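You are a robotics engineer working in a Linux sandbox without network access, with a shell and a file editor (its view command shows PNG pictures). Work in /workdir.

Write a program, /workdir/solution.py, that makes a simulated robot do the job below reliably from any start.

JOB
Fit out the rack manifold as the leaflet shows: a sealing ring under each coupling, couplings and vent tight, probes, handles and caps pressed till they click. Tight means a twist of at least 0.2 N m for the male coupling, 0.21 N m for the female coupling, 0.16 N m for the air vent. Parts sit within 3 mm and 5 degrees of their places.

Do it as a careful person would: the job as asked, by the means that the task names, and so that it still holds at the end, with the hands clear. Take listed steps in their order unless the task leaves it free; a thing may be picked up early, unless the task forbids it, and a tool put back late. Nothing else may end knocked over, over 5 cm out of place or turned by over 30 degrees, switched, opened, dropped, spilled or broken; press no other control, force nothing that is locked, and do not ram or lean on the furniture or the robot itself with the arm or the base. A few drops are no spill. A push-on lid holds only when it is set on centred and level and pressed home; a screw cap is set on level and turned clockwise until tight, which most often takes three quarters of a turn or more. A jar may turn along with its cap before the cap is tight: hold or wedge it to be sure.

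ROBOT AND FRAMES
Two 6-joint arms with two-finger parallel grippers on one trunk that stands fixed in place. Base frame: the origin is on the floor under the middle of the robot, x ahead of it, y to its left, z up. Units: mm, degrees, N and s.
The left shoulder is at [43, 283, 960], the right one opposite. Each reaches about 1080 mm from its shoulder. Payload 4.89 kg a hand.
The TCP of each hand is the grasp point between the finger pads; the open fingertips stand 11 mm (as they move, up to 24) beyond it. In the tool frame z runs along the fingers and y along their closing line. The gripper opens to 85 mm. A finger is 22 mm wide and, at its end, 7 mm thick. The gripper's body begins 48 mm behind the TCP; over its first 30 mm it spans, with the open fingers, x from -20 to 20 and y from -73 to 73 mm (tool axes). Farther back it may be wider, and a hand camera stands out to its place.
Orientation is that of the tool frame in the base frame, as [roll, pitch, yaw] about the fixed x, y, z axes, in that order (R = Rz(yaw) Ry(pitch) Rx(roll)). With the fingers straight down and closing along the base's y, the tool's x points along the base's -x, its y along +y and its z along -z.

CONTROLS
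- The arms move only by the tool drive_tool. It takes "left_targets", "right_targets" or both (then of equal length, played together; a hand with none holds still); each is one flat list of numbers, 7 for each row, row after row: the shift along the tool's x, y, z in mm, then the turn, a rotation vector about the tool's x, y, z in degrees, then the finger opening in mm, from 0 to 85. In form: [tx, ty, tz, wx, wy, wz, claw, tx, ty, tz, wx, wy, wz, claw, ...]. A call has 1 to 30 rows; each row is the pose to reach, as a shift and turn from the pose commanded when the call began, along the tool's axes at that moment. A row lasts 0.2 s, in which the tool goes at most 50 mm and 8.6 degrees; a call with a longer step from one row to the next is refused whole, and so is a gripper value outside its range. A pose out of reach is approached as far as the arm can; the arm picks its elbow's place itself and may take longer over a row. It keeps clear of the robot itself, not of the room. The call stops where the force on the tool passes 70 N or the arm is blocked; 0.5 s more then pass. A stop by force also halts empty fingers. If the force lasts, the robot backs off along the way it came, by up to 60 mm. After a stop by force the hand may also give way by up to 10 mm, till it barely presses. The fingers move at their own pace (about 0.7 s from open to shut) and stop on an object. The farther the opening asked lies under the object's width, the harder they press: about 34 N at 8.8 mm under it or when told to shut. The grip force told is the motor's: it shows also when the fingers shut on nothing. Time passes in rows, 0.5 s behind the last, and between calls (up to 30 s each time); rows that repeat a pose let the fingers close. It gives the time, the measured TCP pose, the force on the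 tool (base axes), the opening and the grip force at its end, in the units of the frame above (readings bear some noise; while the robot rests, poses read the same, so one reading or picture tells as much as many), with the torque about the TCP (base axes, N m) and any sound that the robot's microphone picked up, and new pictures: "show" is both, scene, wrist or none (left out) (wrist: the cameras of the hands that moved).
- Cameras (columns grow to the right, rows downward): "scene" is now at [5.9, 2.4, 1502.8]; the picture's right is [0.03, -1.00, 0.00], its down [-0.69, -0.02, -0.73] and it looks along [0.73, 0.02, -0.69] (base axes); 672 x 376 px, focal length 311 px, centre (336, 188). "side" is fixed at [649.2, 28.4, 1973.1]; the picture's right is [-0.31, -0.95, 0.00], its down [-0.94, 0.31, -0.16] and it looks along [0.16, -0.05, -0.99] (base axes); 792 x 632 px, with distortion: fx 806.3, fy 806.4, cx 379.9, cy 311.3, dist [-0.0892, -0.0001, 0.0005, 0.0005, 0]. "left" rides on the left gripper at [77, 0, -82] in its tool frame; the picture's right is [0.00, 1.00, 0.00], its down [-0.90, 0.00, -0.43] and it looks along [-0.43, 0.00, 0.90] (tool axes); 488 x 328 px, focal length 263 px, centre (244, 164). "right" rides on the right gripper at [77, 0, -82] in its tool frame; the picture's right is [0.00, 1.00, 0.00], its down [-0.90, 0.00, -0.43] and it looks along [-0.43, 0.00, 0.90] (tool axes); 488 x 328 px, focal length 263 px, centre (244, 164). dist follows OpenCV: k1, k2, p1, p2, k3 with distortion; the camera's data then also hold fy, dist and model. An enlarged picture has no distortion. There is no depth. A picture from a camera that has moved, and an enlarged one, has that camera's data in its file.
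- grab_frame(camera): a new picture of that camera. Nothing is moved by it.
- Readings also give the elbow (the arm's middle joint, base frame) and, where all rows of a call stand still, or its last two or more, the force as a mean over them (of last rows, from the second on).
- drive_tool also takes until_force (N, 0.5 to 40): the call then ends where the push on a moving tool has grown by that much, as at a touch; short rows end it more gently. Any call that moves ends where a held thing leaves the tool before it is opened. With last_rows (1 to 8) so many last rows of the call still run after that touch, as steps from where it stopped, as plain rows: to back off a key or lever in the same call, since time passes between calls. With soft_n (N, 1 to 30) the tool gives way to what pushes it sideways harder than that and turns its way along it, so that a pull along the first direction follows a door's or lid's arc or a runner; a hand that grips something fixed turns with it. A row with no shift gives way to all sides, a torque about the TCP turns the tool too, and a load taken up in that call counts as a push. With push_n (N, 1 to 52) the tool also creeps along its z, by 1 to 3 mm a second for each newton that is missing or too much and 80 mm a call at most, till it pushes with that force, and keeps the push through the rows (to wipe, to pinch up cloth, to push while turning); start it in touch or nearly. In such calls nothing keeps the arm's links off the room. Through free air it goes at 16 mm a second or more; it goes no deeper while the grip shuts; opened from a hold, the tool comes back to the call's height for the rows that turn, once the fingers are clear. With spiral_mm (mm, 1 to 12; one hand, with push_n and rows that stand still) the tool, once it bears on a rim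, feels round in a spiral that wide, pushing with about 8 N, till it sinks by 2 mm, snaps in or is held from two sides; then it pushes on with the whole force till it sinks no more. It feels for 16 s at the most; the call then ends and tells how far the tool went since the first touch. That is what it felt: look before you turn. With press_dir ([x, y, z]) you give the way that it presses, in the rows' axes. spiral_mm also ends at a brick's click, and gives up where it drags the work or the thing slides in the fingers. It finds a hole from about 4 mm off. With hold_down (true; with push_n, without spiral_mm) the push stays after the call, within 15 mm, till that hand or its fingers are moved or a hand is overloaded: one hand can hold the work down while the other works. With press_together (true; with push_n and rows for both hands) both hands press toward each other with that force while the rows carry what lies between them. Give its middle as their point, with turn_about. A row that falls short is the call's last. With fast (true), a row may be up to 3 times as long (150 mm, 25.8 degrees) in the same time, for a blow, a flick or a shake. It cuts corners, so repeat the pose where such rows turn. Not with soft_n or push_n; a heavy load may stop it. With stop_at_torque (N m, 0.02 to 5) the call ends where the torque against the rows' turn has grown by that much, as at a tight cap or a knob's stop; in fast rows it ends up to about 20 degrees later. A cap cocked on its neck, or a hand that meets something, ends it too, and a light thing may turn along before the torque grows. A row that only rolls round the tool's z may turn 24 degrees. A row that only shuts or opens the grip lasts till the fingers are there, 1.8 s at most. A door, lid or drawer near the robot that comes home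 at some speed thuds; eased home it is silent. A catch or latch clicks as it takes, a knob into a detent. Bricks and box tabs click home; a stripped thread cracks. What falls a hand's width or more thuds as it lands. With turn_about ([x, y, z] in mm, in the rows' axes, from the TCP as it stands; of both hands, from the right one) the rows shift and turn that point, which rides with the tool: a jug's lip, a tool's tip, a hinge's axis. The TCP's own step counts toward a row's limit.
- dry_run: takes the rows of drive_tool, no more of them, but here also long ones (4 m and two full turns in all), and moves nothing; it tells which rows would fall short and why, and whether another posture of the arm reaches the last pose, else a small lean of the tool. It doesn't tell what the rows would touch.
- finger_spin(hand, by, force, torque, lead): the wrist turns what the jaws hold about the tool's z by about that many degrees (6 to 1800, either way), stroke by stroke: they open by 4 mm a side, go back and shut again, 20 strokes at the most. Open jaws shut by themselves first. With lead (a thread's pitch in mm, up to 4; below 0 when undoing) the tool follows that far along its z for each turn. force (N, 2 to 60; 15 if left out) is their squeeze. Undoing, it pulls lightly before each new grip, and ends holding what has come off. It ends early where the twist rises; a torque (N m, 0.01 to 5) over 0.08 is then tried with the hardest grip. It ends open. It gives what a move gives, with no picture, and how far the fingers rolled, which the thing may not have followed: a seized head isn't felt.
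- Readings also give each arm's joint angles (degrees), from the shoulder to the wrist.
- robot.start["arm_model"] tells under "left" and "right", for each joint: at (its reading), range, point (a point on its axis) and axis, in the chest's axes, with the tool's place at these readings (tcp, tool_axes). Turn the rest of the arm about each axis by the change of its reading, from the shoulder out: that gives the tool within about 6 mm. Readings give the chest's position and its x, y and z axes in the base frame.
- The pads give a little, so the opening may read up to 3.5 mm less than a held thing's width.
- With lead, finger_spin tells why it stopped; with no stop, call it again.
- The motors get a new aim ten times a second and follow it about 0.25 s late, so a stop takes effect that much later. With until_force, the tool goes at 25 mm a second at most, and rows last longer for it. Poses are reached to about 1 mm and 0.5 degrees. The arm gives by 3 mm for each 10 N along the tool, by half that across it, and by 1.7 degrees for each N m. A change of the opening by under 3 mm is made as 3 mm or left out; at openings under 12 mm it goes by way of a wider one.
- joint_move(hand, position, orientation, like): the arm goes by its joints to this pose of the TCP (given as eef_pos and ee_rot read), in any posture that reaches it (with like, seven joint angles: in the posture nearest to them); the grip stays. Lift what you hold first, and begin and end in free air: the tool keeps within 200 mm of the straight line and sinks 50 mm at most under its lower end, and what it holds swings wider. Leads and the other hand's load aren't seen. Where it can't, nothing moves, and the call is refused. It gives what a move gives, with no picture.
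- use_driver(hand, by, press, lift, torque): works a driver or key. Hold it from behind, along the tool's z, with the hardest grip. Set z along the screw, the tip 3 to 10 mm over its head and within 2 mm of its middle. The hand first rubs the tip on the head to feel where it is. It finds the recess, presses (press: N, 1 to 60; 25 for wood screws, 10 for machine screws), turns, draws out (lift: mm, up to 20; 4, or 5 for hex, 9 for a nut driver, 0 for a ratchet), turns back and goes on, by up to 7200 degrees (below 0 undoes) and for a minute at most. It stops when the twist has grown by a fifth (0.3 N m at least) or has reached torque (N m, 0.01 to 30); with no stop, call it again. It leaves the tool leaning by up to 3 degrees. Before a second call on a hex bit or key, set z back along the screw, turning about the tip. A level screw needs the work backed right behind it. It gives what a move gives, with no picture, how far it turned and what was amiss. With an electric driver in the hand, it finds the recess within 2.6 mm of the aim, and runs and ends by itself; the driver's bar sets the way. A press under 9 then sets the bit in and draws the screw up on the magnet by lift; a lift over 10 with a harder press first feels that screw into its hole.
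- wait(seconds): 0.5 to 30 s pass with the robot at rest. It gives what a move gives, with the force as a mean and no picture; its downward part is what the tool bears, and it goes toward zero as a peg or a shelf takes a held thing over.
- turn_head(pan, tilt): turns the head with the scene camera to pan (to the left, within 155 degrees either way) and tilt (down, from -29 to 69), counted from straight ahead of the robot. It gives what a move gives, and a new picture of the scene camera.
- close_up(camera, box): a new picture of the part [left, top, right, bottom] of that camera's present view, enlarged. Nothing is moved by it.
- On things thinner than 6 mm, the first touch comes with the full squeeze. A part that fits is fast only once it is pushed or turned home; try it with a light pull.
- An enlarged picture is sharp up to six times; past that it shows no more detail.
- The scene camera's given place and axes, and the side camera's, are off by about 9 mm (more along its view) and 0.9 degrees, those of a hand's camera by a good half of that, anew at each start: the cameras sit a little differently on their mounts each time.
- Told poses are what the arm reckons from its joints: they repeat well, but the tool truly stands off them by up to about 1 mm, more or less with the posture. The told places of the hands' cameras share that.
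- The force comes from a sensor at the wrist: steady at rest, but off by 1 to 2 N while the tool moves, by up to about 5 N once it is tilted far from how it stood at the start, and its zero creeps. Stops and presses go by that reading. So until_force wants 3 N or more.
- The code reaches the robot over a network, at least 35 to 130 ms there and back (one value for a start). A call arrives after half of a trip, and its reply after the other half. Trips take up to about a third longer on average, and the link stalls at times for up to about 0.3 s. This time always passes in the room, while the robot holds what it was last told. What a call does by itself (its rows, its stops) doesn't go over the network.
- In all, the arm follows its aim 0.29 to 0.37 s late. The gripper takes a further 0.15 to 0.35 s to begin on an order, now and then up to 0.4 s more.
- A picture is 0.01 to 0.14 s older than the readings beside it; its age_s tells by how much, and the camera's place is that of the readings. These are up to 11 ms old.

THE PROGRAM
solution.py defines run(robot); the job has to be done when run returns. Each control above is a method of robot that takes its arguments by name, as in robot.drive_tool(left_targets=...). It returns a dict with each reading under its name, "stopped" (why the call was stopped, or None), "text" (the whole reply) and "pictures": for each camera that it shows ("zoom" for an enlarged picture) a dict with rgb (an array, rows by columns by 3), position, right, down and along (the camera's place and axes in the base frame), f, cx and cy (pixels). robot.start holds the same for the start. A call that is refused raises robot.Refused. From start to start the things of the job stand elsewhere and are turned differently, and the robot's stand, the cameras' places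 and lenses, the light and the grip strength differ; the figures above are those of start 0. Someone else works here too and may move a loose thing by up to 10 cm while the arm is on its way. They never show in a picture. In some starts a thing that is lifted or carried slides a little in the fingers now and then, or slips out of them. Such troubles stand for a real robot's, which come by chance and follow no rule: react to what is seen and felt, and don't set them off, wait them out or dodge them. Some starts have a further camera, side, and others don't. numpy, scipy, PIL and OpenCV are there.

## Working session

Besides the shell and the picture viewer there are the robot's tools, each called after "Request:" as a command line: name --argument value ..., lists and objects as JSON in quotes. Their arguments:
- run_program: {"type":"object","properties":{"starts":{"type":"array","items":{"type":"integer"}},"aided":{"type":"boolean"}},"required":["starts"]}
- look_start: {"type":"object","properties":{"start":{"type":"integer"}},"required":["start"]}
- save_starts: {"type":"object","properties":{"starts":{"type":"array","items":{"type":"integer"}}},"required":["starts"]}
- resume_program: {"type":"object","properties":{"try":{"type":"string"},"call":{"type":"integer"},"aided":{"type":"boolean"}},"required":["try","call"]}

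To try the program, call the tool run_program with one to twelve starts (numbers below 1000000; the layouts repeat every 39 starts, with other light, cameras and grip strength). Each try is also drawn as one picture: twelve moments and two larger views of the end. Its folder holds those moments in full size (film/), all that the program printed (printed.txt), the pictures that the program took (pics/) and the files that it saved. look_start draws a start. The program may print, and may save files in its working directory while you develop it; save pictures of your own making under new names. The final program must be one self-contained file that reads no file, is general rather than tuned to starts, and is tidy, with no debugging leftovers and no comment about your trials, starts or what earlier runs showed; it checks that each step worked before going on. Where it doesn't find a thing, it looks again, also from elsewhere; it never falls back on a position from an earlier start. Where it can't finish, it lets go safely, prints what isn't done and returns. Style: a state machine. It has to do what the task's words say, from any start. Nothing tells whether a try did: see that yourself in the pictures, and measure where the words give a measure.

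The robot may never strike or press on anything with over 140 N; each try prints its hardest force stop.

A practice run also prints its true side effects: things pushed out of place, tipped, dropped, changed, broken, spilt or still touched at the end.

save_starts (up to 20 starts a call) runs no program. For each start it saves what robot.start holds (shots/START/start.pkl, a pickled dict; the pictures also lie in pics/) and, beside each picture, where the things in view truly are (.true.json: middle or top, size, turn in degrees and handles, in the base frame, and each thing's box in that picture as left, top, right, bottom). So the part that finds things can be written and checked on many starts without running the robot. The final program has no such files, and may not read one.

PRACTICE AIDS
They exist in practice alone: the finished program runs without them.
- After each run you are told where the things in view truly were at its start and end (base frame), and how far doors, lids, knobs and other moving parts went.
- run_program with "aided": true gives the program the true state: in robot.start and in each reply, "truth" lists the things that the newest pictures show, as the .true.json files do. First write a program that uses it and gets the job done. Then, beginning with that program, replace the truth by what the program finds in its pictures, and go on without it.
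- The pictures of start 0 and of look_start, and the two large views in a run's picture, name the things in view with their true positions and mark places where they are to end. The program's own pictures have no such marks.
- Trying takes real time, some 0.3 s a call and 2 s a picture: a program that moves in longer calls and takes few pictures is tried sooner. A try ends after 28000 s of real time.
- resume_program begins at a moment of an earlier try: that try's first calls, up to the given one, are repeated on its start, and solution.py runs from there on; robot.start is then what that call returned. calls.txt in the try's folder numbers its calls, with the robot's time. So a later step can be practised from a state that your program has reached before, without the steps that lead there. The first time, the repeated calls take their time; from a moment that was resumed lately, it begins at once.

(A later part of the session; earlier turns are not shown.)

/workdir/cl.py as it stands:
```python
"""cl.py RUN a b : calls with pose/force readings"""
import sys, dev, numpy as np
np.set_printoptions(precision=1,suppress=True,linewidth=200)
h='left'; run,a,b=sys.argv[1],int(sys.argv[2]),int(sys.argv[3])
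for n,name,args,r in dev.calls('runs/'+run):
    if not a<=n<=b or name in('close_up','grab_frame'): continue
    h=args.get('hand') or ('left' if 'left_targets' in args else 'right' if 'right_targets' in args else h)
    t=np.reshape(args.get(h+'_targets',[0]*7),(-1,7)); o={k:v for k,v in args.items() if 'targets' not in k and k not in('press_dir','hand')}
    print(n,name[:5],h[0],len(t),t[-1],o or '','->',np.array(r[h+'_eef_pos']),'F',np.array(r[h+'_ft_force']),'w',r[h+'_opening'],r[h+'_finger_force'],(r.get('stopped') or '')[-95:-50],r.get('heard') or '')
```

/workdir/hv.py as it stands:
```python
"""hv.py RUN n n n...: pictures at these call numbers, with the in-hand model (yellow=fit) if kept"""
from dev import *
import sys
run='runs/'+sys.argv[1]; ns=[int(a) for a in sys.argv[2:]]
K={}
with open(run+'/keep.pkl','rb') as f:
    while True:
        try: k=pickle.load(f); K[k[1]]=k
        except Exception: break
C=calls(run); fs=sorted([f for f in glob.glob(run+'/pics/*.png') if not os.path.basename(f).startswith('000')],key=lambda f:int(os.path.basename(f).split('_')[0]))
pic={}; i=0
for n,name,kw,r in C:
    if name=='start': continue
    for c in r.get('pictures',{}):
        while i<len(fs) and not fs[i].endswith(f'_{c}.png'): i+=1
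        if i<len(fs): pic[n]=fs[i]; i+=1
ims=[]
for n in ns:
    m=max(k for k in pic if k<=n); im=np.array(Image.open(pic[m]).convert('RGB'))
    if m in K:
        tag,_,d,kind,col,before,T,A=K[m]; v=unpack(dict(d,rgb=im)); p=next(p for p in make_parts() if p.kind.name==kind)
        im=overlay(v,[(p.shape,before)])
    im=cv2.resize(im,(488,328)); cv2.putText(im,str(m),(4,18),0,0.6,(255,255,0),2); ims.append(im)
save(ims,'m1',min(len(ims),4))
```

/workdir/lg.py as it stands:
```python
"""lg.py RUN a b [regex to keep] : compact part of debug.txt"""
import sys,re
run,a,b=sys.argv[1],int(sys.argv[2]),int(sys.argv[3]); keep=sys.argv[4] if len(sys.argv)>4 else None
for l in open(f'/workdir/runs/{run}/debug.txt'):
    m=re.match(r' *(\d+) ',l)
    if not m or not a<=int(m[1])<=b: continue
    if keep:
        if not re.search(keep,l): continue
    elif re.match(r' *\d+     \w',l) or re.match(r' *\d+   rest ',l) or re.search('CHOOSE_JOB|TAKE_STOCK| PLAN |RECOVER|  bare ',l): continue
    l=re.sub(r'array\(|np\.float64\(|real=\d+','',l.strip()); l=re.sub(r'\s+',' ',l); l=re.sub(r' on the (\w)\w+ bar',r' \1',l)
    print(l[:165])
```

Request:
run_program --starts '[126,127,128,129,130,131,132,133,134,135,136,137]'

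```text
start 126: the program ran to its end; ended at 2380 s after 1314 calls; force stops 0; side effects: none; picture: runs/039_start126/film.png
truly, at the start (base frame, mm): rack manifold middle [790.0, 17.0, 777.0], turned -90.0 degrees; small sealing ring middle [748.0, 269.0, 761.0], turned -90.0 degrees; large sealing ring middle [748.0, 324.0, 761.0], turned -90.0 degrees; small sealing ring middle [810.0, 269.0, 761.0], turned -90.0 degrees; large sealing ring middle [810.0, 324.0, 761.0], turned -90.0 degrees; male coupling middle [664.0, -166.0, 752.0], turned -45.0 degrees; small dust cap middle [963.0, 33.0, 750.0], turned 8.0 degrees; female coupling middle [755.0, -182.0, 762.0], turned 89.0 degrees; large dust cap middle [642.0, -414.0, 747.0], turned -91.0 degrees; temperature probe middle [924.0, 214.0, 749.0], turned 139.0 degrees; valve handle middle [657.0, 242.0, 747.0], turned -152.0 degrees; male coupling middle [655.0, 21.0, 752.0], turned 3.0 degrees; small dust cap middle [674.0, -62.0, 750.0], turned 84.0 degrees; female coupling middle [877.0, -196.0, 764.0], turned -174.0 degrees; large dust cap middle [948.0, -176.0, 747.0], turned 71.0 degrees; temperature probe middle [948.0, -7.0, 749.0], turned 173.0 degrees
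truly, at the end (base frame, mm): rack manifold middle [790.0, 18.0, 777.0], turned -90.0 degrees; small sealing ring middle [747.0, 47.0, 806.0], turned -70.0 degrees; large sealing ring middle [747.0, -19.0, 806.0], turned -56.0 degrees; small sealing ring middle [832.0, 46.0, 806.0], turned -72.0 degrees; large sealing ring middle [832.0, -19.0, 806.0], turned -164.0 degrees; male coupling middle [748.0, 47.0, 825.0], turned -31.0 degrees; small dust cap middle [748.0, 47.0, 848.0], turned 39.0 degrees; female coupling middle [748.0, -18.0, 827.0], turned -36.0 degrees; large dust cap middle [748.0, -18.0, 855.0], turned 10.0 degrees; temperature probe middle [747.0, -68.0, 822.0], turned -173.0 degrees; valve handle middle [748.0, 124.0, 812.0], turned -90.0 degrees; male coupling middle [832.0, 46.0, 825.0], turned -119.0 degrees; small dust cap middle [832.0, 46.0, 848.0], turned 66.0 degrees; female coupling middle [832.0, -19.0, 827.0], turned 133.0 degrees; large dust cap middle [832.0, -19.0, 855.0], turned 80.0 degrees; temperature probe middle [831.0, -69.0, 823.0], turned -177.0 degrees
left: [] setbacks 0

start 127: the program ran to its end; ended at 2325 s after 1235 calls; force stops 0; side effects: none; picture: runs/039_start127/film.png
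truly, at the start (base frame, mm): rack manifold middle [662.0, 91.0, 777.0], turned 18.0 degrees; small sealing ring middle [738.0, 295.0, 761.0], turned -90.0 degrees; large sealing ring middle [738.0, 350.0, 761.0], turned -90.0 degrees; small sealing ring middle [800.0, 295.0, 761.0], turned -90.0 degrees; large sealing ring middle [800.0, 350.0, 761.0], turned -90.0 degrees; male coupling middle [687.0, -54.0, 754.0], turned 87.0 degrees; small dust cap middle [849.0, -153.0, 760.0], turned 28.0 degrees; female coupling middle [931.0, -203.0, 754.0], turned -109.0 degrees; large dust cap middle [754.0, -183.0, 757.0], turned -130.0 degrees; temperature probe middle [684.0, 479.0, 749.0], turned -58.0 degrees; valve handle middle [934.0, 327.0, 747.0], turned 10.0 degrees; male coupling middle [655.0, -144.0, 752.0], turned -175.0 degrees; small dust cap middle [669.0, -107.0, 750.0], turned -16.0 degrees; female coupling middle [932.0, -322.0, 754.0], turned -131.0 degrees; large dust cap middle [618.0, -252.0, 747.0], turned -73.0 degrees; temperature probe middle [957.0, 372.0, 749.0], turned 74.0 degrees
truly, at the end (base frame, mm): rack manifold middle [662.0, 91.0, 777.0], turned 18.0 degrees; small sealing ring middle [623.0, 123.0, 806.0], turned -77.0 degrees; large sealing ring middle [685.0, 142.0, 806.0], turned -76.0 degrees; small sealing ring middle [648.0, 42.0, 806.0], turned -85.0 degrees; large sealing ring middle [710.0, 62.0, 806.0], turned -65.0 degrees; male coupling middle [648.0, 42.0, 825.0], turned -60.0 degrees; small dust cap middle [648.0, 42.0, 848.0], turned 81.0 degrees; female coupling middle [710.0, 62.0, 827.0], turned 31.0 degrees; large dust cap middle [710.0, 62.0, 855.0], turned -148.0 degrees; temperature probe middle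 [758.0, 77.0, 822.0], turned -42.0 degrees; valve handle middle [575.0, 19.0, 812.0], turned 17.0 degrees; male coupling middle [623.0, 122.0, 825.0], turned 120.0 degrees; small dust cap middle [623.0, 122.0, 848.0], turned 42.0 degrees; female coupling middle [685.0, 142.0, 827.0], turned -85.0 degrees; large dust cap middle [685.0, 142.0, 855.0], turned 23.0 degrees; temperature probe middle [732.0, 157.0, 822.0], turned 117.0 degrees
left: [] setbacks 0

start 128: the program ran to its end; ended at 2370 s after 1396 calls; force stops 0; side effects: none; picture: runs/039_start128/film.png
truly, at the start (base frame, mm): rack manifold middle [659.0, 61.0, 777.0], turned -180.0 degrees; small sealing ring middle [738.0, 295.0, 761.0], turned -90.0 degrees; large sealing ring middle [738.0, 350.0, 761.0], turned -90.0 degrees; small sealing ring middle [800.0, 295.0, 761.0], turned -90.0 degrees; large sealing ring middle [800.0, 350.0, 761.0], turned -90.0 degrees; male coupling middle [804.0, -322.0, 755.0], turned -12.0 degrees; small dust cap middle [859.0, -156.0, 760.0], turned -149.0 degrees; female coupling middle [957.0, -283.0, 754.0], turned -135.0 degrees; large dust cap middle [550.0, -151.0, 747.0], turned 135.0 degrees; temperature probe middle [765.0, 213.0, 749.0], turned 74.0 degrees; valve handle middle [741.0, 458.0, 747.0], turned 168.0 degrees; male coupling middle [947.0, -20.0, 752.0], turned 125.0 degrees; small dust cap middle [829.0, -103.0, 750.0], turned 18.0 degrees; female coupling middle [648.0, -153.0, 754.0], turned 30.0 degrees; large dust cap middle [868.0, -296.0, 755.0], turned 29.0 degrees; temperature probe middle [795.0, 260.0, 759.0], turned -83.0 degrees
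truly, at the end (base frame, mm): rack manifold middle [672.0, -4.0, 777.0], turned 179.0 degrees; small sealing ring middle [700.0, -46.0, 806.0], turned 40.0 degrees; large sealing ring middle [635.0, -45.0, 806.0], turned -62.0 degrees; small sealing ring middle [701.0, 38.0, 806.0], turned -75.0 degrees; large sealing ring middle [636.0, 39.0, 806.0], turned -175.0 degrees; male coupling middle [701.0, 38.0, 825.0], turned 102.0 degrees; small dust cap middle [701.0, 38.0, 848.0], turned -178.0 degrees; female coupling middle [636.0, 38.0, 827.0], turned 6.0 degrees; large dust cap middle [636.0, 38.0, 855.0], turned 180.0 degrees; temperature probe middle [585.0, -45.0, 822.0], turned -93.0 degrees; valve handle middle [778.0, 37.0, 812.0], turned 178.0 degrees; male coupling middle [700.0, -46.0, 825.0], turned -102.0 degrees; small dust cap middle [700.0, -46.0, 848.0], turned 7.0 degrees; female coupling middle [635.0, -46.0, 827.0], turned 14.0 degrees; large dust cap middle [635.0, -46.0, 855.0], turned -103.0 degrees; temperature probe middle [586.0, 39.0, 823.0], turned -159.0 degrees
left: [] setbacks 7

start 129: the program ran to its end; ended at 2439 s after 1386 calls; force stops 0; side effects: none; picture: runs/039_start129/film.png
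truly, at the start (base frame, mm): rack manifold middle [774.0, 32.0, 777.0], turned 169.0 degrees; small sealing ring middle [670.0, 323.0, 761.0], turned -84.0 degrees; large sealing ring middle [664.0, 378.0, 761.0], turned -84.0 degrees; small sealing ring middle [731.0, 329.0, 761.0], turned -84.0 degrees; large sealing ring middle [726.0, 384.0, 761.0], turned -84.0 degrees; male coupling middle [676.0, -219.0, 752.0], turned -79.0 degrees; small dust cap middle [982.0, -309.0, 750.0], turned -22.0 degrees; female coupling middle [688.0, -143.0, 754.0], turned 99.0 degrees; large dust cap middle [732.0, -275.0, 757.0], turned 83.0 degrees; temperature probe middle [861.0, 217.0, 749.0], turned 107.0 degrees; valve handle middle [940.0, 194.0, 747.0], turned -142.0 degrees; male coupling middle [802.0, -338.0, 752.0], turned -177.0 degrees; small dust cap middle [551.0, -346.0, 750.0], turned -140.0 degrees; female coupling middle [673.0, -271.0, 754.0], turned -41.0 degrees; large dust cap middle [967.0, -259.0, 747.0], turned -168.0 degrees; temperature probe middle [677.0, 264.0, 749.0], turned -114.0 degrees
truly, at the end (base frame, mm): rack manifold middle [752.0, 33.0, 777.0], turned 169.0 degrees; small sealing ring middle [787.0, 69.0, 806.0], turned -67.0 degrees; large sealing ring middle [707.0, -1.0, 806.0], turned -48.0 degrees; small sealing ring middle [771.0, -13.0, 806.0], turned -53.0 degrees; large sealing ring middle [724.0, 81.0, 806.0], turned -58.0 degrees; male coupling middle [787.0, 69.0, 825.0], turned -49.0 degrees; small dust cap middle [787.0, 69.0, 848.0], turned 27.0 degrees; female coupling middle [723.0, 81.0, 827.0], turned 20.0 degrees; large dust cap middle [723.0, 81.0, 855.0], turned 144.0 degrees; temperature probe middle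 [674.0, 91.0, 822.0], turned 133.0 degrees; valve handle middle [863.0, 54.0, 812.0], turned 169.0 degrees; male coupling middle [771.0, -14.0, 825.0], turned -28.0 degrees; small dust cap middle [771.0, -14.0, 848.0], turned -177.0 degrees; female coupling middle [707.0, -1.0, 827.0], turned -40.0 degrees; large dust cap middle [707.0, -1.0, 855.0], turned -113.0 degrees; temperature probe middle [658.0, 8.0, 821.0], turned 46.0 degrees
left: [] setbacks 6

start 130: the program ran to its end; ended at 2600 s after 1420 calls; force stops 0; side effects: none; picture: runs/039_start130/film.png
truly, at the start (base frame, mm): rack manifold middle [827.0, 21.0, 777.0], turned -89.0 degrees; small sealing ring middle [738.0, 245.0, 761.0], turned -90.0 degrees; large sealing ring middle [738.0, 300.0, 761.0], turned -90.0 degrees; small sealing ring middle [800.0, 245.0, 761.0], turned -90.0 degrees; large sealing ring middle [800.0, 300.0, 761.0], turned -90.0 degrees; male coupling middle [658.0, -23.0, 752.0], turned -89.0 degrees; small dust cap middle [937.0, -253.0, 750.0], turned -160.0 degrees; female coupling middle [873.0, -177.0, 760.0], turned 82.0 degrees; large dust cap middle [884.0, -297.0, 757.0], turned 91.0 degrees; temperature probe middle [671.0, 375.0, 749.0], turned 20.0 degrees; valve handle middle [951.0, 351.0, 747.0], turned -62.0 degrees; male coupling middle [792.0, -393.0, 752.0], turned 164.0 degrees; small dust cap middle [603.0, -253.0, 750.0], turned -64.0 degrees; female coupling middle [943.0, -298.0, 754.0], turned -87.0 degrees; large dust cap middle [962.0, -166.0, 747.0], turned -79.0 degrees; temperature probe middle [759.0, 416.0, 749.0], turned -43.0 degrees
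truly, at the end (base frame, mm): rack manifold middle [790.0, 23.0, 777.0], turned -88.0 degrees; small sealing ring middle [746.0, 49.0, 806.0], turned -133.0 degrees; large sealing ring middle [749.0, -16.0, 806.0], turned -165.0 degrees; small sealing ring middle [830.0, 52.0, 806.0], turned -66.0 degrees; large sealing ring middle [833.0, -13.0, 806.0], turned -63.0 degrees; male coupling middle [747.0, 49.0, 825.0], turned 33.0 degrees; small dust cap middle [747.0, 49.0, 848.0], turned -75.0 degrees; female coupling middle [749.0, -16.0, 827.0], turned 89.0 degrees; large dust cap middle [749.0, -16.0, 855.0], turned 60.0 degrees; temperature probe middle [834.0, -63.0, 822.0], turned 174.0 degrees; valve handle middle [744.0, 126.0, 812.0], turned -89.0 degrees; male coupling middle [831.0, 52.0, 825.0], turned 153.0 degrees; small dust cap middle [831.0, 52.0, 848.0], turned 20.0 degrees; female coupling middle [833.0, -13.0, 827.0], turned -100.0 degrees; large dust cap middle [833.0, -13.0, 855.0], turned 69.0 degrees; temperature probe middle [751.0, -66.0, 822.0], turned -172.0 degrees
left: [] setbacks 5

start 131: the program ran to its end; ended at 2834 s after 1581 calls; force stops 0; side effects: none; picture: runs/039_start131/film.png
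truly, at the start (base frame, mm): rack manifold middle [791.0, 123.0, 777.0], turned 1.0 degrees; small sealing ring middle [708.0, 290.0, 761.0], turned -82.0 degrees; large sealing ring middle [701.0, 344.0, 761.0], turned -82.0 degrees; small sealing ring middle [769.0, 298.0, 761.0], turned -82.0 degrees; large sealing ring middle [762.0, 353.0, 761.0], turned -82.0 degrees; male coupling middle [710.0, -14.0, 752.0], turned 130.0 degrees; small dust cap middle [812.0, -121.0, 750.0], turned -141.0 degrees; female coupling middle [692.0, -174.0, 754.0], turned 32.0 degrees; large dust cap middle [788.0, -230.0, 757.0], turned 44.0 degrees; temperature probe middle [812.0, 258.0, 749.0], turned 102.0 degrees; valve handle middle [970.0, 352.0, 747.0], turned -80.0 degrees; male coupling middle [908.0, -90.0, 752.0], turned -20.0 degrees; small dust cap middle [1027.0, -17.0, 750.0], turned 65.0 degrees; female coupling middle [1018.0, -224.0, 754.0], turned -7.0 degrees; large dust cap middle [634.0, -302.0, 747.0], turned -11.0 degrees; temperature probe middle [643.0, 444.0, 749.0], turned -98.0 degrees
truly, at the end (base frame, mm): rack manifold middle [769.0, 129.0, 777.0], turned 2.0 degrees; small sealing ring middle [740.0, 170.0, 806.0], turned -69.0 degrees; large sealing ring middle [808.0, 88.0, 806.0], turned -50.0 degrees; small sealing ring middle [743.0, 86.0, 806.0], turned -77.0 degrees; large sealing ring middle [805.0, 172.0, 806.0], turned -67.0 degrees; male coupling middle [743.0, 86.0, 825.0], turned -33.0 degrees; small dust cap middle [743.0, 86.0, 848.0], turned -161.0 degrees; female coupling middle [808.0, 88.0, 827.0], turned -111.0 degrees; large dust cap middle [808.0, 88.0, 855.0], turned 71.0 degrees; temperature probe middle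 [858.0, 89.0, 822.0], turned 90.0 degrees; valve handle middle [666.0, 83.0, 812.0], turned 2.0 degrees; male coupling middle [740.0, 170.0, 825.0], turned 71.0 degrees; small dust cap middle [740.0, 170.0, 848.0], turned -24.0 degrees; female coupling middle [805.0, 172.0, 827.0], turned 139.0 degrees; large dust cap middle [805.0, 172.0, 855.0], turned 53.0 degrees; temperature probe middle [855.0, 173.0, 822.0], turned 80.0 degrees
left: [] setbacks 4

start 132: the program ran to its end; ended at 2343 s after 1293 calls; force stops 0; side effects: none; picture: runs/039_start132/film.png
truly, at the start (base frame, mm): rack manifold middle [790.0, 67.0, 777.0], turned -90.0 degrees; small sealing ring middle [689.0, 309.0, 761.0], turned -98.0 degrees; large sealing ring middle [696.0, 364.0, 761.0], turned -98.0 degrees; small sealing ring middle [750.0, 301.0, 761.0], turned -98.0 degrees; large sealing ring middle [758.0, 355.0, 761.0], turned -98.0 degrees; male coupling middle [925.0, -187.0, 752.0], turned -102.0 degrees; small dust cap middle [946.0, 19.0, 750.0], turned 97.0 degrees; female coupling middle [765.0, -243.0, 764.0], turned 150.0 degrees; large dust cap middle [779.0, -329.0, 754.0], turned 71.0 degrees; temperature probe middle [664.0, 106.0, 749.0], turned 1.0 degrees; valve handle middle [948.0, 343.0, 747.0], turned -51.0 degrees; male coupling middle [855.0, -171.0, 762.0], turned -50.0 degrees; small dust cap middle [776.0, -279.0, 760.0], turned 165.0 degrees; female coupling middle [682.0, -320.0, 756.0], turned 124.0 degrees; large dust cap middle [623.0, -138.0, 747.0], turned -116.0 degrees; temperature probe middle [900.0, 238.0, 749.0], turned 131.0 degrees
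truly, at the end (base frame, mm): rack manifold middle [790.0, 66.0, 777.0], turned -90.0 degrees; small sealing ring middle [749.0, 94.0, 806.0], turned -157.0 degrees; large sealing ring middle [748.0, 29.0, 806.0], turned -136.0 degrees; small sealing ring middle [832.0, 94.0, 806.0], turned -84.0 degrees; large sealing ring middle [833.0, 30.0, 806.0], turned -68.0 degrees; male coupling middle [748.0, 94.0, 825.0], turned -41.0 degrees; small dust cap middle [748.0, 94.0, 848.0], turned 0.0 degrees; female coupling middle [749.0, 29.0, 827.0], turned 110.0 degrees; large dust cap middle [749.0, 29.0, 855.0], turned 104.0 degrees; temperature probe middle [833.0, -21.0, 822.0], turned -174.0 degrees; valve handle middle [748.0, 171.0, 812.0], turned -90.0 degrees; male coupling middle [832.0, 94.0, 825.0], turned 41.0 degrees; small dust cap middle [832.0, 94.0, 848.0], turned -166.0 degrees; female coupling middle [833.0, 29.0, 827.0], turned -171.0 degrees; large dust cap middle [833.0, 29.0, 855.0], turned -39.0 degrees; temperature probe middle [749.0, -21.0, 822.0], turned -152.0 degrees
left: [] setbacks 0

start 133: the program ran to its end; ended at 2439 s after 1358 calls; force stops 0; side effects: none; picture: runs/039_start133/film.png
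truly, at the start (base frame, mm): rack manifold middle [805.0, -18.0, 777.0], turned -90.0 degrees; small sealing ring middle [707.0, 233.0, 761.0], turned -87.0 degrees; large sealing ring middle [704.0, 288.0, 761.0], turned -87.0 degrees; small sealing ring middle [769.0, 236.0, 761.0], turned -87.0 degrees; large sealing ring middle [766.0, 291.0, 761.0], turned -87.0 degrees; male coupling middle [672.0, -76.0, 752.0], turned -17.0 degrees; small dust cap middle [986.0, -403.0, 750.0], turned -136.0 degrees; female coupling middle [663.0, -131.0, 754.0], turned -41.0 degrees; large dust cap middle [799.0, -460.0, 747.0], turned 121.0 degrees; temperature probe middle [652.0, 264.0, 750.0], turned -175.0 degrees; valve handle middle [919.0, 172.0, 747.0], turned 95.0 degrees; male coupling middle [946.0, -6.0, 752.0], turned -23.0 degrees; small dust cap middle [872.0, -223.0, 751.0], turned -3.0 degrees; female coupling middle [667.0, -288.0, 754.0], turned 169.0 degrees; large dust cap middle [927.0, -181.0, 747.0], turned -35.0 degrees; temperature probe middle [603.0, 231.0, 749.0], turned 46.0 degrees
truly, at the end (base frame, mm): rack manifold middle [806.0, -18.0, 777.0], turned -90.0 degrees; small sealing ring middle [764.0, 10.0, 806.0], turned -122.0 degrees; large sealing ring middle [764.0, -55.0, 806.0], turned -49.0 degrees; small sealing ring middle [848.0, 10.0, 806.0], turned -75.0 degrees; large sealing ring middle [848.0, -55.0, 806.0], turned 156.0 degrees; male coupling middle [764.0, 10.0, 825.0], turned -29.0 degrees; small dust cap middle [764.0, 10.0, 848.0], turned -36.0 degrees; female coupling middle [764.0, -55.0, 827.0], turned -75.0 degrees; large dust cap middle [764.0, -55.0, 855.0], turned 147.0 degrees; temperature probe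 middle [763.0, -105.0, 822.0], turned 162.0 degrees; valve handle middle [764.0, 87.0, 812.0], turned 90.0 degrees; male coupling middle [848.0, 10.0, 825.0], turned -60.0 degrees; small dust cap middle [848.0, 10.0, 848.0], turned 109.0 degrees; female coupling middle [848.0, -55.0, 827.0], turned -16.0 degrees; large dust cap middle [848.0, -55.0, 855.0], turned -47.0 degrees; temperature probe middle [847.0, -105.0, 822.0], turned -180.0 degrees
left: [] setbacks 0

start 134: the program ran to its end; ended at 2160 s after 1203 calls; force stops 0; side effects: none; picture: runs/039_start134/film.png
truly, at the start (base frame, mm): rack manifold middle [710.0, 43.0, 777.0], turned 1.0 degrees; small sealing ring middle [737.0, 286.0, 761.0], turned -92.0 degrees; large sealing ring middle [739.0, 341.0, 761.0], turned -92.0 degrees; small sealing ring middle [799.0, 284.0, 761.0], turned -92.0 degrees; large sealing ring middle [801.0, 339.0, 761.0], turned -92.0 degrees; male coupling middle [905.0, -351.0, 752.0], turned -22.0 degrees; small dust cap middle [801.0, -362.0, 750.0], turned -109.0 degrees; female coupling middle [668.0, -98.0, 754.0], turned -118.0 degrees; large dust cap middle [708.0, -243.0, 757.0], turned -114.0 degrees; temperature probe middle [660.0, 293.0, 749.0], turned 134.0 degrees; valve handle middle [921.0, 292.0, 747.0], turned -77.0 degrees; male coupling middle [932.0, -167.0, 752.0], turned -166.0 degrees; small dust cap middle [649.0, -296.0, 750.0], turned -20.0 degrees; female coupling middle [913.0, -240.0, 759.0], turned 18.0 degrees; large dust cap middle [723.0, -328.0, 754.0], turned 18.0 degrees; temperature probe middle [955.0, 78.0, 749.0], turned -65.0 degrees
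truly, at the end (base frame, mm): rack manifold middle [710.0, 44.0, 777.0], turned 1.0 degrees; small sealing ring middle [681.0, 85.0, 806.0], turned -141.0 degrees; large sealing ring middle [746.0, 87.0, 806.0], turned -149.0 degrees; small sealing ring middle [682.0, 1.0, 806.0], turned -116.0 degrees; large sealing ring middle [748.0, 2.0, 806.0], turned -65.0 degrees; male coupling middle [683.0, 1.0, 825.0], turned 55.0 degrees; small dust cap middle [683.0, 1.0, 848.0], turned -132.0 degrees; female coupling middle [748.0, 2.0, 827.0], turned -110.0 degrees; large dust cap middle [748.0, 2.0, 855.0], turned -139.0 degrees; temperature probe middle [796.0, 88.0, 822.0], turned 91.0 degrees; valve handle middle [606.0, -1.0, 812.0], turned 1.0 degrees; male coupling middle [681.0, 85.0, 825.0], turned -109.0 degrees; small dust cap middle [681.0, 85.0, 848.0], turned -56.0 degrees; female coupling middle [746.0, 86.0, 827.0], turned 114.0 degrees; large dust cap middle [746.0, 86.0, 855.0], turned 90.0 degrees; temperature probe middle [798.0, 4.0, 822.0], turned -65.0 degrees
left: [] setbacks 0

start 135: the program ran to its end; ended at 2952 s after 1582 calls; force stops 0; side effects: none; picture: runs/039_start135/film.png
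truly, at the start (base frame, mm): rack manifold middle [706.0, 76.0, 777.0], turned -153.0 degrees; small sealing ring middle [737.0, 373.0, 761.0], turned -99.0 degrees; large sealing ring middle [746.0, 427.0, 761.0], turned -99.0 degrees; small sealing ring middle [799.0, 363.0, 761.0], turned -99.0 degrees; large sealing ring middle [807.0, 417.0, 761.0], turned -99.0 degrees; male coupling middle [873.0, -119.0, 762.0], turned 103.0 degrees; small dust cap middle [944.0, -72.0, 750.0], turned 86.0 degrees; female coupling middle [933.0, 80.0, 754.0], turned -95.0 degrees; large dust cap middle [756.0, -300.0, 747.0], turned -1.0 degrees; temperature probe middle [634.0, 344.0, 749.0], turned 39.0 degrees; valve handle middle [648.0, 271.0, 747.0], turned -40.0 degrees; male coupling middle [925.0, 27.0, 752.0], turned -147.0 degrees; small dust cap middle [929.0, -170.0, 750.0], turned 30.0 degrees; female coupling middle [936.0, -296.0, 754.0], turned 139.0 degrees; large dust cap middle [864.0, -269.0, 757.0], turned 17.0 degrees; temperature probe middle [845.0, 343.0, 759.0], turned 128.0 degrees
truly, at the end (base frame, mm): rack manifold middle [690.0, 143.0, 777.0], turned -156.0 degrees; small sealing ring middle [698.0, 193.0, 806.0], turned -156.0 degrees; large sealing ring middle [674.0, 90.0, 806.0], turned 165.0 degrees; small sealing ring middle [733.0, 116.0, 806.0], turned -113.0 degrees; large sealing ring middle [639.0, 166.0, 806.0], turned -173.0 degrees; male coupling middle [699.0, 193.0, 825.0], turned -95.0 degrees; small dust cap middle [699.0, 193.0, 848.0], turned -56.0 degrees; female coupling middle [639.0, 166.0, 827.0], turned -43.0 degrees; large dust cap middle [639.0, 166.0, 855.0], turned 50.0 degrees; temperature probe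 middle [629.0, 69.0, 822.0], turned 74.0 degrees; valve handle middle [769.0, 225.0, 812.0], turned 25.0 degrees; male coupling middle [733.0, 116.0, 825.0], turned -54.0 degrees; small dust cap middle [733.0, 116.0, 848.0], turned 21.0 degrees; female coupling middle [674.0, 90.0, 827.0], turned 12.0 degrees; large dust cap middle [674.0, 90.0, 855.0], turned 80.0 degrees; temperature probe middle [594.0, 145.0, 822.0], turned -164.0 degrees
left: ['red handle on the return bar'] setbacks 3

start 136: the program ran to its end; ended at 2340 s after 1326 calls; force stops 0; side effects: none; picture: runs/039_start136/film.png
truly, at the start (base frame, mm): rack manifold middle [779.0, -32.0, 777.0], turned -90.0 degrees; small sealing ring middle [743.0, 202.0, 761.0], turned -90.0 degrees; large sealing ring middle [743.0, 257.0, 761.0], turned -90.0 degrees; small sealing ring middle [805.0, 203.0, 761.0], turned -90.0 degrees; large sealing ring middle [805.0, 258.0, 761.0], turned -90.0 degrees; male coupling middle [917.0, -383.0, 752.0], turned -12.0 degrees; small dust cap middle [626.0, -49.0, 750.0], turned 44.0 degrees; female coupling middle [665.0, -213.0, 755.0], turned 81.0 degrees; large dust cap middle [594.0, -334.0, 747.0], turned 84.0 degrees; temperature probe middle [884.0, 342.0, 759.0], turned 98.0 degrees; valve handle middle [667.0, 337.0, 747.0], turned 143.0 degrees; male coupling middle [825.0, -255.0, 762.0], turned 7.0 degrees; small dust cap middle [578.0, -388.0, 750.0], turned -24.0 degrees; female coupling middle [805.0, -433.0, 754.0], turned 88.0 degrees; large dust cap middle [917.0, -168.0, 747.0], turned -26.0 degrees; temperature probe middle [898.0, 258.0, 759.0], turned 0.0 degrees
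truly, at the end (base frame, mm): rack manifold middle [778.0, -33.0, 777.0], turned -90.0 degrees; small sealing ring middle [736.0, -5.0, 806.0], turned -70.0 degrees; large sealing ring middle [736.0, -70.0, 806.0], turned -147.0 degrees; small sealing ring middle [820.0, -5.0, 806.0], turned -139.0 degrees; large sealing ring middle [820.0, -71.0, 806.0], turned -112.0 degrees; male coupling middle [736.0, -5.0, 825.0], turned 20.0 degrees; small dust cap middle [736.0, -5.0, 848.0], turned 77.0 degrees; female coupling middle [736.0, -70.0, 827.0], turned -13.0 degrees; large dust cap middle [736.0, -70.0, 855.0], turned 156.0 degrees; temperature probe middle [736.0, -120.0, 822.0], turned -173.0 degrees; valve handle middle [737.0, 72.0, 812.0], turned 90.0 degrees; male coupling middle [820.0, -5.0, 825.0], turned -18.0 degrees; small dust cap middle [820.0, -5.0, 848.0], turned -72.0 degrees; female coupling middle [820.0, -70.0, 827.0], turned 143.0 degrees; large dust cap middle [820.0, -70.0, 855.0], turned 5.0 degrees; temperature probe middle [820.0, -120.0, 822.0], turned -158.0 degrees
left: [] setbacks 1

start 137: the program ran to its end; ended at 2607 s after 1598 calls; force stops 0; side effects: none; picture: runs/039_start137/film.png
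truly, at the start (base frame, mm): rack manifold middle [790.0, -83.0, 777.0], turned -90.0 degrees; small sealing ring middle [754.0, 157.0, 761.0], turned -95.0 degrees; large sealing ring middle [758.0, 211.0, 761.0], turned -95.0 degrees; small sealing ring middle [816.0, 151.0, 761.0], turned -95.0 degrees; large sealing ring middle [820.0, 206.0, 761.0], turned -95.0 degrees; male coupling middle [690.0, -502.0, 752.0], turned -33.0 degrees; small dust cap middle [670.0, -222.0, 750.0], turned -92.0 degrees; female coupling middle [909.0, -223.0, 754.0], turned 47.0 degrees; large dust cap middle [891.0, -500.0, 747.0], turned 171.0 degrees; temperature probe middle [650.0, -9.0, 749.0], turned 120.0 degrees; valve handle middle [944.0, 285.0, 747.0], turned 153.0 degrees; male coupling middle [988.0, -198.0, 752.0], turned -66.0 degrees; small dust cap middle [972.0, -326.0, 750.0], turned -50.0 degrees; female coupling middle [654.0, -436.0, 754.0], turned -125.0 degrees; large dust cap middle [923.0, -382.0, 747.0], turned -51.0 degrees; temperature probe middle [924.0, 173.0, 751.0], turned -35.0 degrees
truly, at the end (base frame, mm): rack manifold middle [790.0, -83.0, 777.0], turned -90.0 degrees; small sealing ring middle [832.0, -55.0, 806.0], turned -77.0 degrees; large sealing ring middle [748.0, -120.0, 806.0], turned 10.0 degrees; small sealing ring middle [748.0, -55.0, 806.0], turned -154.0 degrees; large sealing ring middle [832.0, -120.0, 806.0], turned -148.0 degrees; male coupling middle [748.0, -55.0, 825.0], turned -4.0 degrees; small dust cap middle [748.0, -55.0, 848.0], turned -108.0 degrees; female coupling middle [748.0, -120.0, 827.0], turned 58.0 degrees; large dust cap middle [748.0, -120.0, 855.0], turned -164.0 degrees; temperature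 probe middle [832.0, -170.0, 821.0], turned -176.0 degrees; valve handle middle [748.0, 22.0, 812.0], turned 90.0 degrees; male coupling middle [832.0, -55.0, 825.0], turned -93.0 degrees; small dust cap middle [832.0, -55.0, 848.0], turned -55.0 degrees; female coupling middle [832.0, -120.0, 827.0], turned 96.0 degrees; large dust cap middle [832.0, -120.0, 855.0], turned -81.0 degrees; temperature probe middle [748.0, -170.0, 822.0], turned -138.0 degrees
left: [] setbacks 3
```

```bash
cd /workdir; grep -c CRASH runs/039_*/debug.txt | grep -v ":0"; grep SETBACK runs/039_start135/debug.txt | cut -c1-170; grep -n "red handle" runs/039_start135/debug.txt | grep -v identify | cut -d: -f2- | cut -c1-130 | sed 's/np.float64//g; s/array//g; s/  */ /g' | sed -n '1,30p'
```

```text
 399 SETBACK SCREW red male coupling on the return bar | the red male coupling on the return bar does not get tight
 406 SETBACK FEEL_SEAT red male coupling on the return bar | the red male coupling on the return bar does not sit in its place
1234 SETBACK SHIFT_MANIFOLD red handle on the return bar | the red handle on the return bar does not come any nearer to being fitted
 198 rest red handle [-0.02 -0.03 -0.15] lean 1.4 q 0.80 -> 0.81 True
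 198 red handle (([787.9, 268.4, 747.9]), ([-0.5 , 0.86, 0. ]), 0.81)
 418 red handle (([787.9, 268.4, 747.9]), ([-0.5 , 0.86, 0. ]), 0.81)
 904 LOCATE left red handle on the return bar t=1819 real=2308
 910 rest red handle [-0.11 -0.09 -0.27] lean 2.9 q 0.82 -> 0.79 True
 910 located red handle (([787.87, 268.44, 747.92]), ([-0.5 , 0.87, 0. ]), 0.79)
 925 LOCATE left red handle on the return bar t=1857 real=2350
 933 rest red handle [ 0.03 -0.13 -0.17] lean 2.7 q 0.82 -> 0.79 True
 933 located red handle (([787.9 , 268.08, 747.92]), ([-0.5 , 0.87, 0. ]), 0.79)
 946 LOCATE left red handle on the return bar t=1898 real=2399
 952 rest red handle [-0.26 -0.16 -0.53] lean 3.2 q 0.83 -> 0.80 True
 952 located red handle (([787.73, 268.3 , 747.92]), ([-0.49, 0.87, 0. ]), 0.8)
 967 LOCATE left red handle on the return bar t=1937 real=2443
 975 rest red handle [-0.1 -0.01 -0.13] lean 2.6 q 0.82 -> 0.80 True
 975 located red handle (([787.85, 268.37, 747.92]), ([-0.49, 0.87, 0. ]), 0.8)
 991 LOCATE left red handle on the return bar t=1980 real=2495
 999 rest red handle [-0.11 0.03 -0.08] lean 2.7 q 0.82 -> 0.79 True
 999 located red handle (([787.72, 268.68, 747.92]), ([-0.49, 0.87, 0. ]), 0.79)
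1010 LOCATE left red handle on the return bar t=2015 real=2533
1016 rest red handle [ 0.02 -0.05 -0.15] lean 2.5 q 0.86 -> 0.84 True
1016 located red handle (([788.02, 268.49, 747.92]), ([-0.5 , 0.86, 0. ]), 0.84)
1029 LOCATE left red handle on the return bar t=2052 real=2574
1035 rest red handle [-0.08 -0.03 -0.23] lean 1.5 q 0.86 -> 0.85 True
1035 located red handle (([787.68, 268.32, 747.92]), ([-0.5 , 0.87, 0. ]), 0.85)
1052 LOCATE left red handle on the return bar t=2094 real=2619
1061 rest red handle [ 0.08 -0.14 -0.07] lean 2.9 q 0.82 -> 0.79 True
1061 located red handle (([787.89, 268.38, 747.92]), ([-0.5 , 0.87, 0. ]), 0.79)
1076 LOCATE left red handle on the return bar t=2137 real=2656
1084 rest red handle [-0.17 0.05 -0.2 ] lean 2.3 q 0.82 -> 0.80 True
1084 located red handle (([787.6 , 268.43, 747.92]), ([-0.49, 0.87, 0. ]), 0.8)
```

```bash
cd /workdir && python3 lg.py 039_start135 904 970 | grep -v "identify\|rest " | cut -c1-150 | head -36; grep -h "drag \|manifold score" runs/039_start135/debug.txt | sed 's/np.float64//g; s/array//g; s/  */ /g' | cut -c1-120 | tail -32 | head -18; python3 lg.py 039_start135 385 425 | grep -v "identify\|rest " | cut -c1-150 | head -24
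```

```text
904 LOCATE left red handle r t=1819 
910 located red handle ([787.87, 268.44, 747.92]), [-0.5 , 0.87, 0. ]), 0.79)
910 moves left False None None
910 moves right False None None
910 moves left True None None
910 moves right True None None
910 SHIFT_MANIFOLD left t=1824 
910 drag [-70. -60. 0.] tilt 7 left [-148. -42. 46.91] []
923 manifold score 0.34 [-88.96 -22.04 0. -0. 0. -0.01]
925 manifold score 0.55 [-89.1 -22.89 0. 0. -0. -0.01]
925 LOCATE left red handle r t=1857 
933 located red handle ([787.9 , 268.08, 747.92]), [-0.5 , 0.87, 0. ]), 0.79)
933 moves left False None None
933 moves right False None None
933 moves left True None None
933 moves right True None None
933 SHIFT_MANIFOLD left t=1866 
933 drag [-70. -60. 0.] tilt 7 left [-148. -42. 46.91] []
944 manifold score 0.35 [-89.29 -21.37 0. -0. 0. -0.13]
946 manifold score 0.55 [-89.66 -21.62 0. 0. 0. -0.15]
946 LOCATE left red handle r t=1898 
952 located red handle ([787.73, 268.3 , 747.92]), [-0.49, 0.87, 0. ]), 0.8)
952 moves left False None None
952 moves right False None None
952 moves left True None None
952 moves right True None None
952 SHIFT_MANIFOLD left t=1904 
952 drag [-70. -60. 0.] tilt 7 left [-148. -42. 46.91] []
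965 manifold score 0.34 [-89.09 -22.25 0. -0. 0. 0.03]
967 manifold score 0.54 [-89.54 -22.54 0. 0. -0. 0.02]
967 LOCATE left red handle r t=1937 
1016 drag [-70. -60. 0.] tilt 7 left [-148. -42. 46.91] []
1027 manifold score 0.34 [-89.34 -21.95 0. -0. 0. 0. ]
1029 manifold score 0.54 [-89.4 -22.41 0. 0. -0. -0.33]
1035 drag [-70. -60. 0.] tilt 7 left [-148. -42. 46.91] []
1048 manifold score 0.34 [-89.18 -21.73 0. -0. 0. 0.37]
1052 manifold score 0.54 [-89.46 -22.21 0. 0. -0. 0.37]
1061 drag [-70. -60. 0.] tilt 7 left [-148. -42. 46.91] []
1072 manifold score 0.34 [-89.53 -21.5 0. -0. 0. -0.08]
1076 manifold score 0.54 [-89.34 -21.88 0. -0. 0. -0.23]
1084 drag [-70. -60. 0.] tilt 7 left [-148. -42. 46.91] []
1095 manifold score 0.35 [-89.71 -22.5 0. -0. 0. 0.16]
1097 manifold score 0.56 [-89.65 -23.31 0. 0. -0. 0.37]
1103 drag [-70. -60. 0.] tilt 7 left [-148. -42. 46.91] []
1116 manifold score 0.34 [-89.14 -21.2 0. -0. 0. -0.02]
1118 manifold score 0.53 [-89.86 -21.66 0. 0. -0. -0.08]
1124 drag [-70. -60. 0.] tilt 7 left [-148. -42. 46.91] []
1139 manifold score 0.34 [-89.22 -20.74 0. -0. 0. 0.07]
1141 manifold score 0.55 [-88.71 -21.22 0. -0. 0. -0.24]
385 pre-grasp red male coupling q 0.61 seen 1.00 moved 0.4 turn 0.0
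388 grip red male coupling width 22.9 of 22 force 32.7 tilt 0 cost 0.3 patch on pad [ 0. 0. -4.] miss [-0.51 0.18 0.1 ]
391 in hand red male coupling q 0.32 near 0.42 far 0.44 shift 1.1 [-0.03 -0.29 -0.82] axis [ 0. 0. -0.]
393 in hand red male coupling q 0.37 near 0.44 far 0.49 shift 1.0 [-0.01 -0.3 -0.8 ] axis [ 0. 0. -0.]
396 lowered red male coupling r left 4.5 of 10.5 [-0.34 1.33] F [ 0. 1.1 -4.1]
396 SCREW right t=538 
397 spin the grip shut on nothing 190.0 2 z 853.6 open 0.0
399 SETBACK SCREW red male coupling r | the red male coupling r does not get tight
399 FEEL_SEAT right red male coupling r t=563 
405 top red male coupling r proud -inf
406 SETBACK FEEL_SEAT red male coupling r | the red male coupling r does not sit in its place
406 SEARCH right t=576 
418 LOCATE left red male coupling r t=596 
424 located red male coupling ([656.1 , 50.25, 750.92]), [ 0.49, 0.87, -0.03]), 0.69)
424 moves left False None None
424 moves right False None None
424 moves left True None None
424 moves right True None None
424 SHIFT_MANIFOLD left t=602 
424 drag [-60. 110. 0.] tilt 11 left [ 6. 42. 46.91] []
```

```bash
cd /workdir && python3 hv.py 039_start135 906 910 1084 1225
```

```text
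(no output)
```

View /workdir/pics/m1.png

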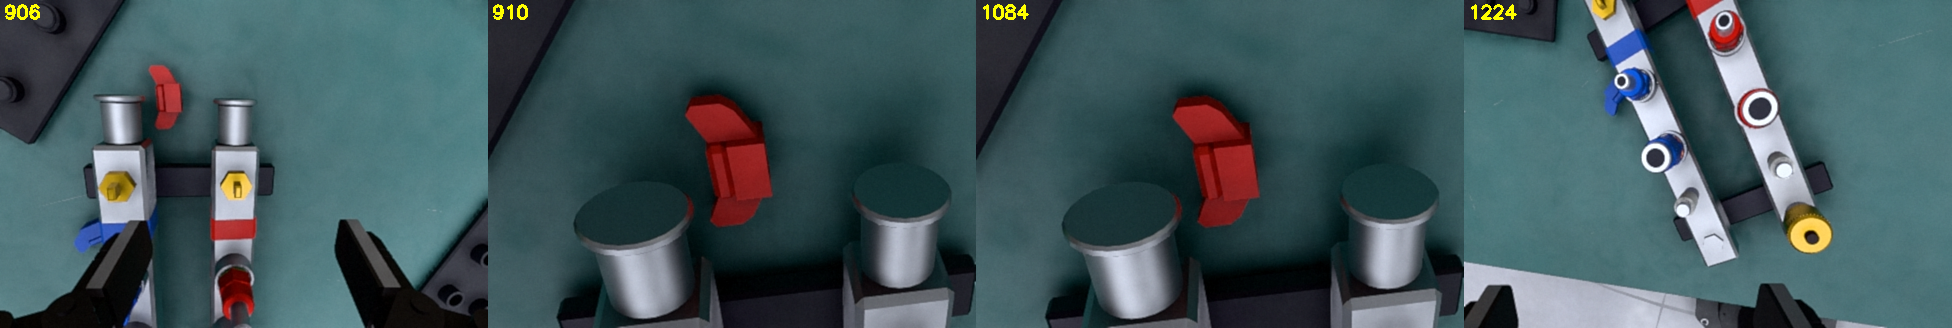

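```bash
cd /workdir && python3 cl.py 039_start135 911 922 | cut -c1-200; grep -h " drag " runs/0[23]*/debug.txt | sed 's/np.float64//g; s/array//g; s/  */ /g' | awk '{print $0}' | grep -o "tilt [0-9]* [a-z]* \[ *[-0-9.]*" | awk '{gsub(/\[/,""); print ($2>0?"tilt":"flat"), $4}' | sort | uniq -c; python3 cl.py 039_start135 394 399 | cut -c1-220
```

```text
911 drive l 6 [-40.3 -73.7  25.5  13.7  11.6   3.   54. ]  -> [759.7 288.1 847.6] F [1.4 0.6 0.5] w 54.5 0.2  
912 drive l 12 [ 0.  0. 60.  0.  0.  0. 54.] {'until_force': 7} -> [759.9 288.2 787.4] F [ 1.7 -0.4 -0.6] w 54.5 0.0  
913 drive l 2 [ 0.  0.  0.  0.  0.  0. 26.]  -> [759.9 288.1 787.4] F [ 1.4 -0.3  0.1] w 26.4 0.1  
914 drive l 10 [ -7.9   0.  -39.   -0.    7.    0.   26. ] {'until_force': 35} -> [752.9 284.9 826.4] F [ 0.7  0.9 -0.2] w 26.4 0.0  
915 drive l 24 [-88.9  21.8 -10.9   0.    0.    0.   26. ] {'until_force': 35} -> [684.  225.5 826.1] F [ 5.4  4.  -1.1] w 26.4 0.6  
916 drive l 14 [ 4.3 -0.  39.8  0.  -7.  -0.  26. ] {'until_force': 35} -> [686.7 225.9 815.8] F [3.2 2.6 4.5] w 26.4 0.1  much as was asked; the commanded pose now li 
917 drive l 2 [ 0.  0.  0.  0.  0.  0. 54.]  -> [686.2 225.7 815.9] F [1.4 0.8 0.3] w 54.5 0.0  
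918 wait l 1 [0 0 0 0 0 0 0] {'seconds': 0.5} -> [686.2 225.7 815.9] F [1.3 0.8 0. ] w 54.5 0.0  
919 drive l 4 [  2.7  -0.7 -64.9   0.    0.    0.   54. ]  -> [685.1 226.4 879.7] F [0.4 0.5 0. ] w 54.5 0.0  
920 drive l 8 [-125.1   -6.8 -157.9   12.7    9.5   27.2   85. ]  -> [ 564.7  173.2 1032.4] F [ 1.1  0.9 -1.4] w 85.3 0.0  
921 wait l 1 [0 0 0 0 0 0 0] {'seconds': 0.5} -> [ 564.8  173.2 1032.4] F [ 1.2  1.  -1.4] w 85.3 0.0  
922 drive l 2 [ 1.   2.7 -1.3  0.   0.   0.  85. ]  -> [ 565.8  170.3 1033.2] F [ 1.5  1.7 -1.3] w 85.3 0.0  
      6 flat -148.
      3 flat -66.
      6 flat 113.
     11 flat 6.
      4 flat 63.
     15 tilt -148.
      4 tilt -66.
      1 tilt 6.
394 drive r 2 [-0.   0.1 10.   0.   0.   0.  13. ]  -> [750.8  48.4 864.8] F [ 1.2 -1.2 -0.8] w 22.9 32.4  
395 drive r 2 [-0.3 -0.  -0.2 -0.2 -0.1 -0.  13. ]  -> [751.   48.5 865. ] F [ 1.2 -0.7 -1. ] w 22.9 32.8  
396 drive r 19 [ 0.   0.  18.5  0.   0.   0.  13. ] {'until_force': 4} -> [750.7  50.2 853.2] F [ 0.   1.1 -4.1] w 22.3 32.7  much as was asked; the commanded pose now li 
397 finge r 1 [0 0 0 0 0 0 0] {'by': 1800, 'force': 25, 'torque': 0.30000000000000004, 'lead': 1.4} -> [751.   48.4 854.2] F [ 0.9 -1.2 -0.7] w 0.0 29.5  
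398 drive r 2 [ 0.  0.  0.  0.  0.  0. 36.]  -> [751.   48.4 854.2] F [ 1.1 -1.1 -0.7] w 36.0 0.1  
399 drive r 3 [ -0.2   0.1 -40.    0.    0.    0.   36. ]  -> [750.9  48.1 894.3] F [ 1.2 -0.6 -1.5] w 36.0 0.1  
```

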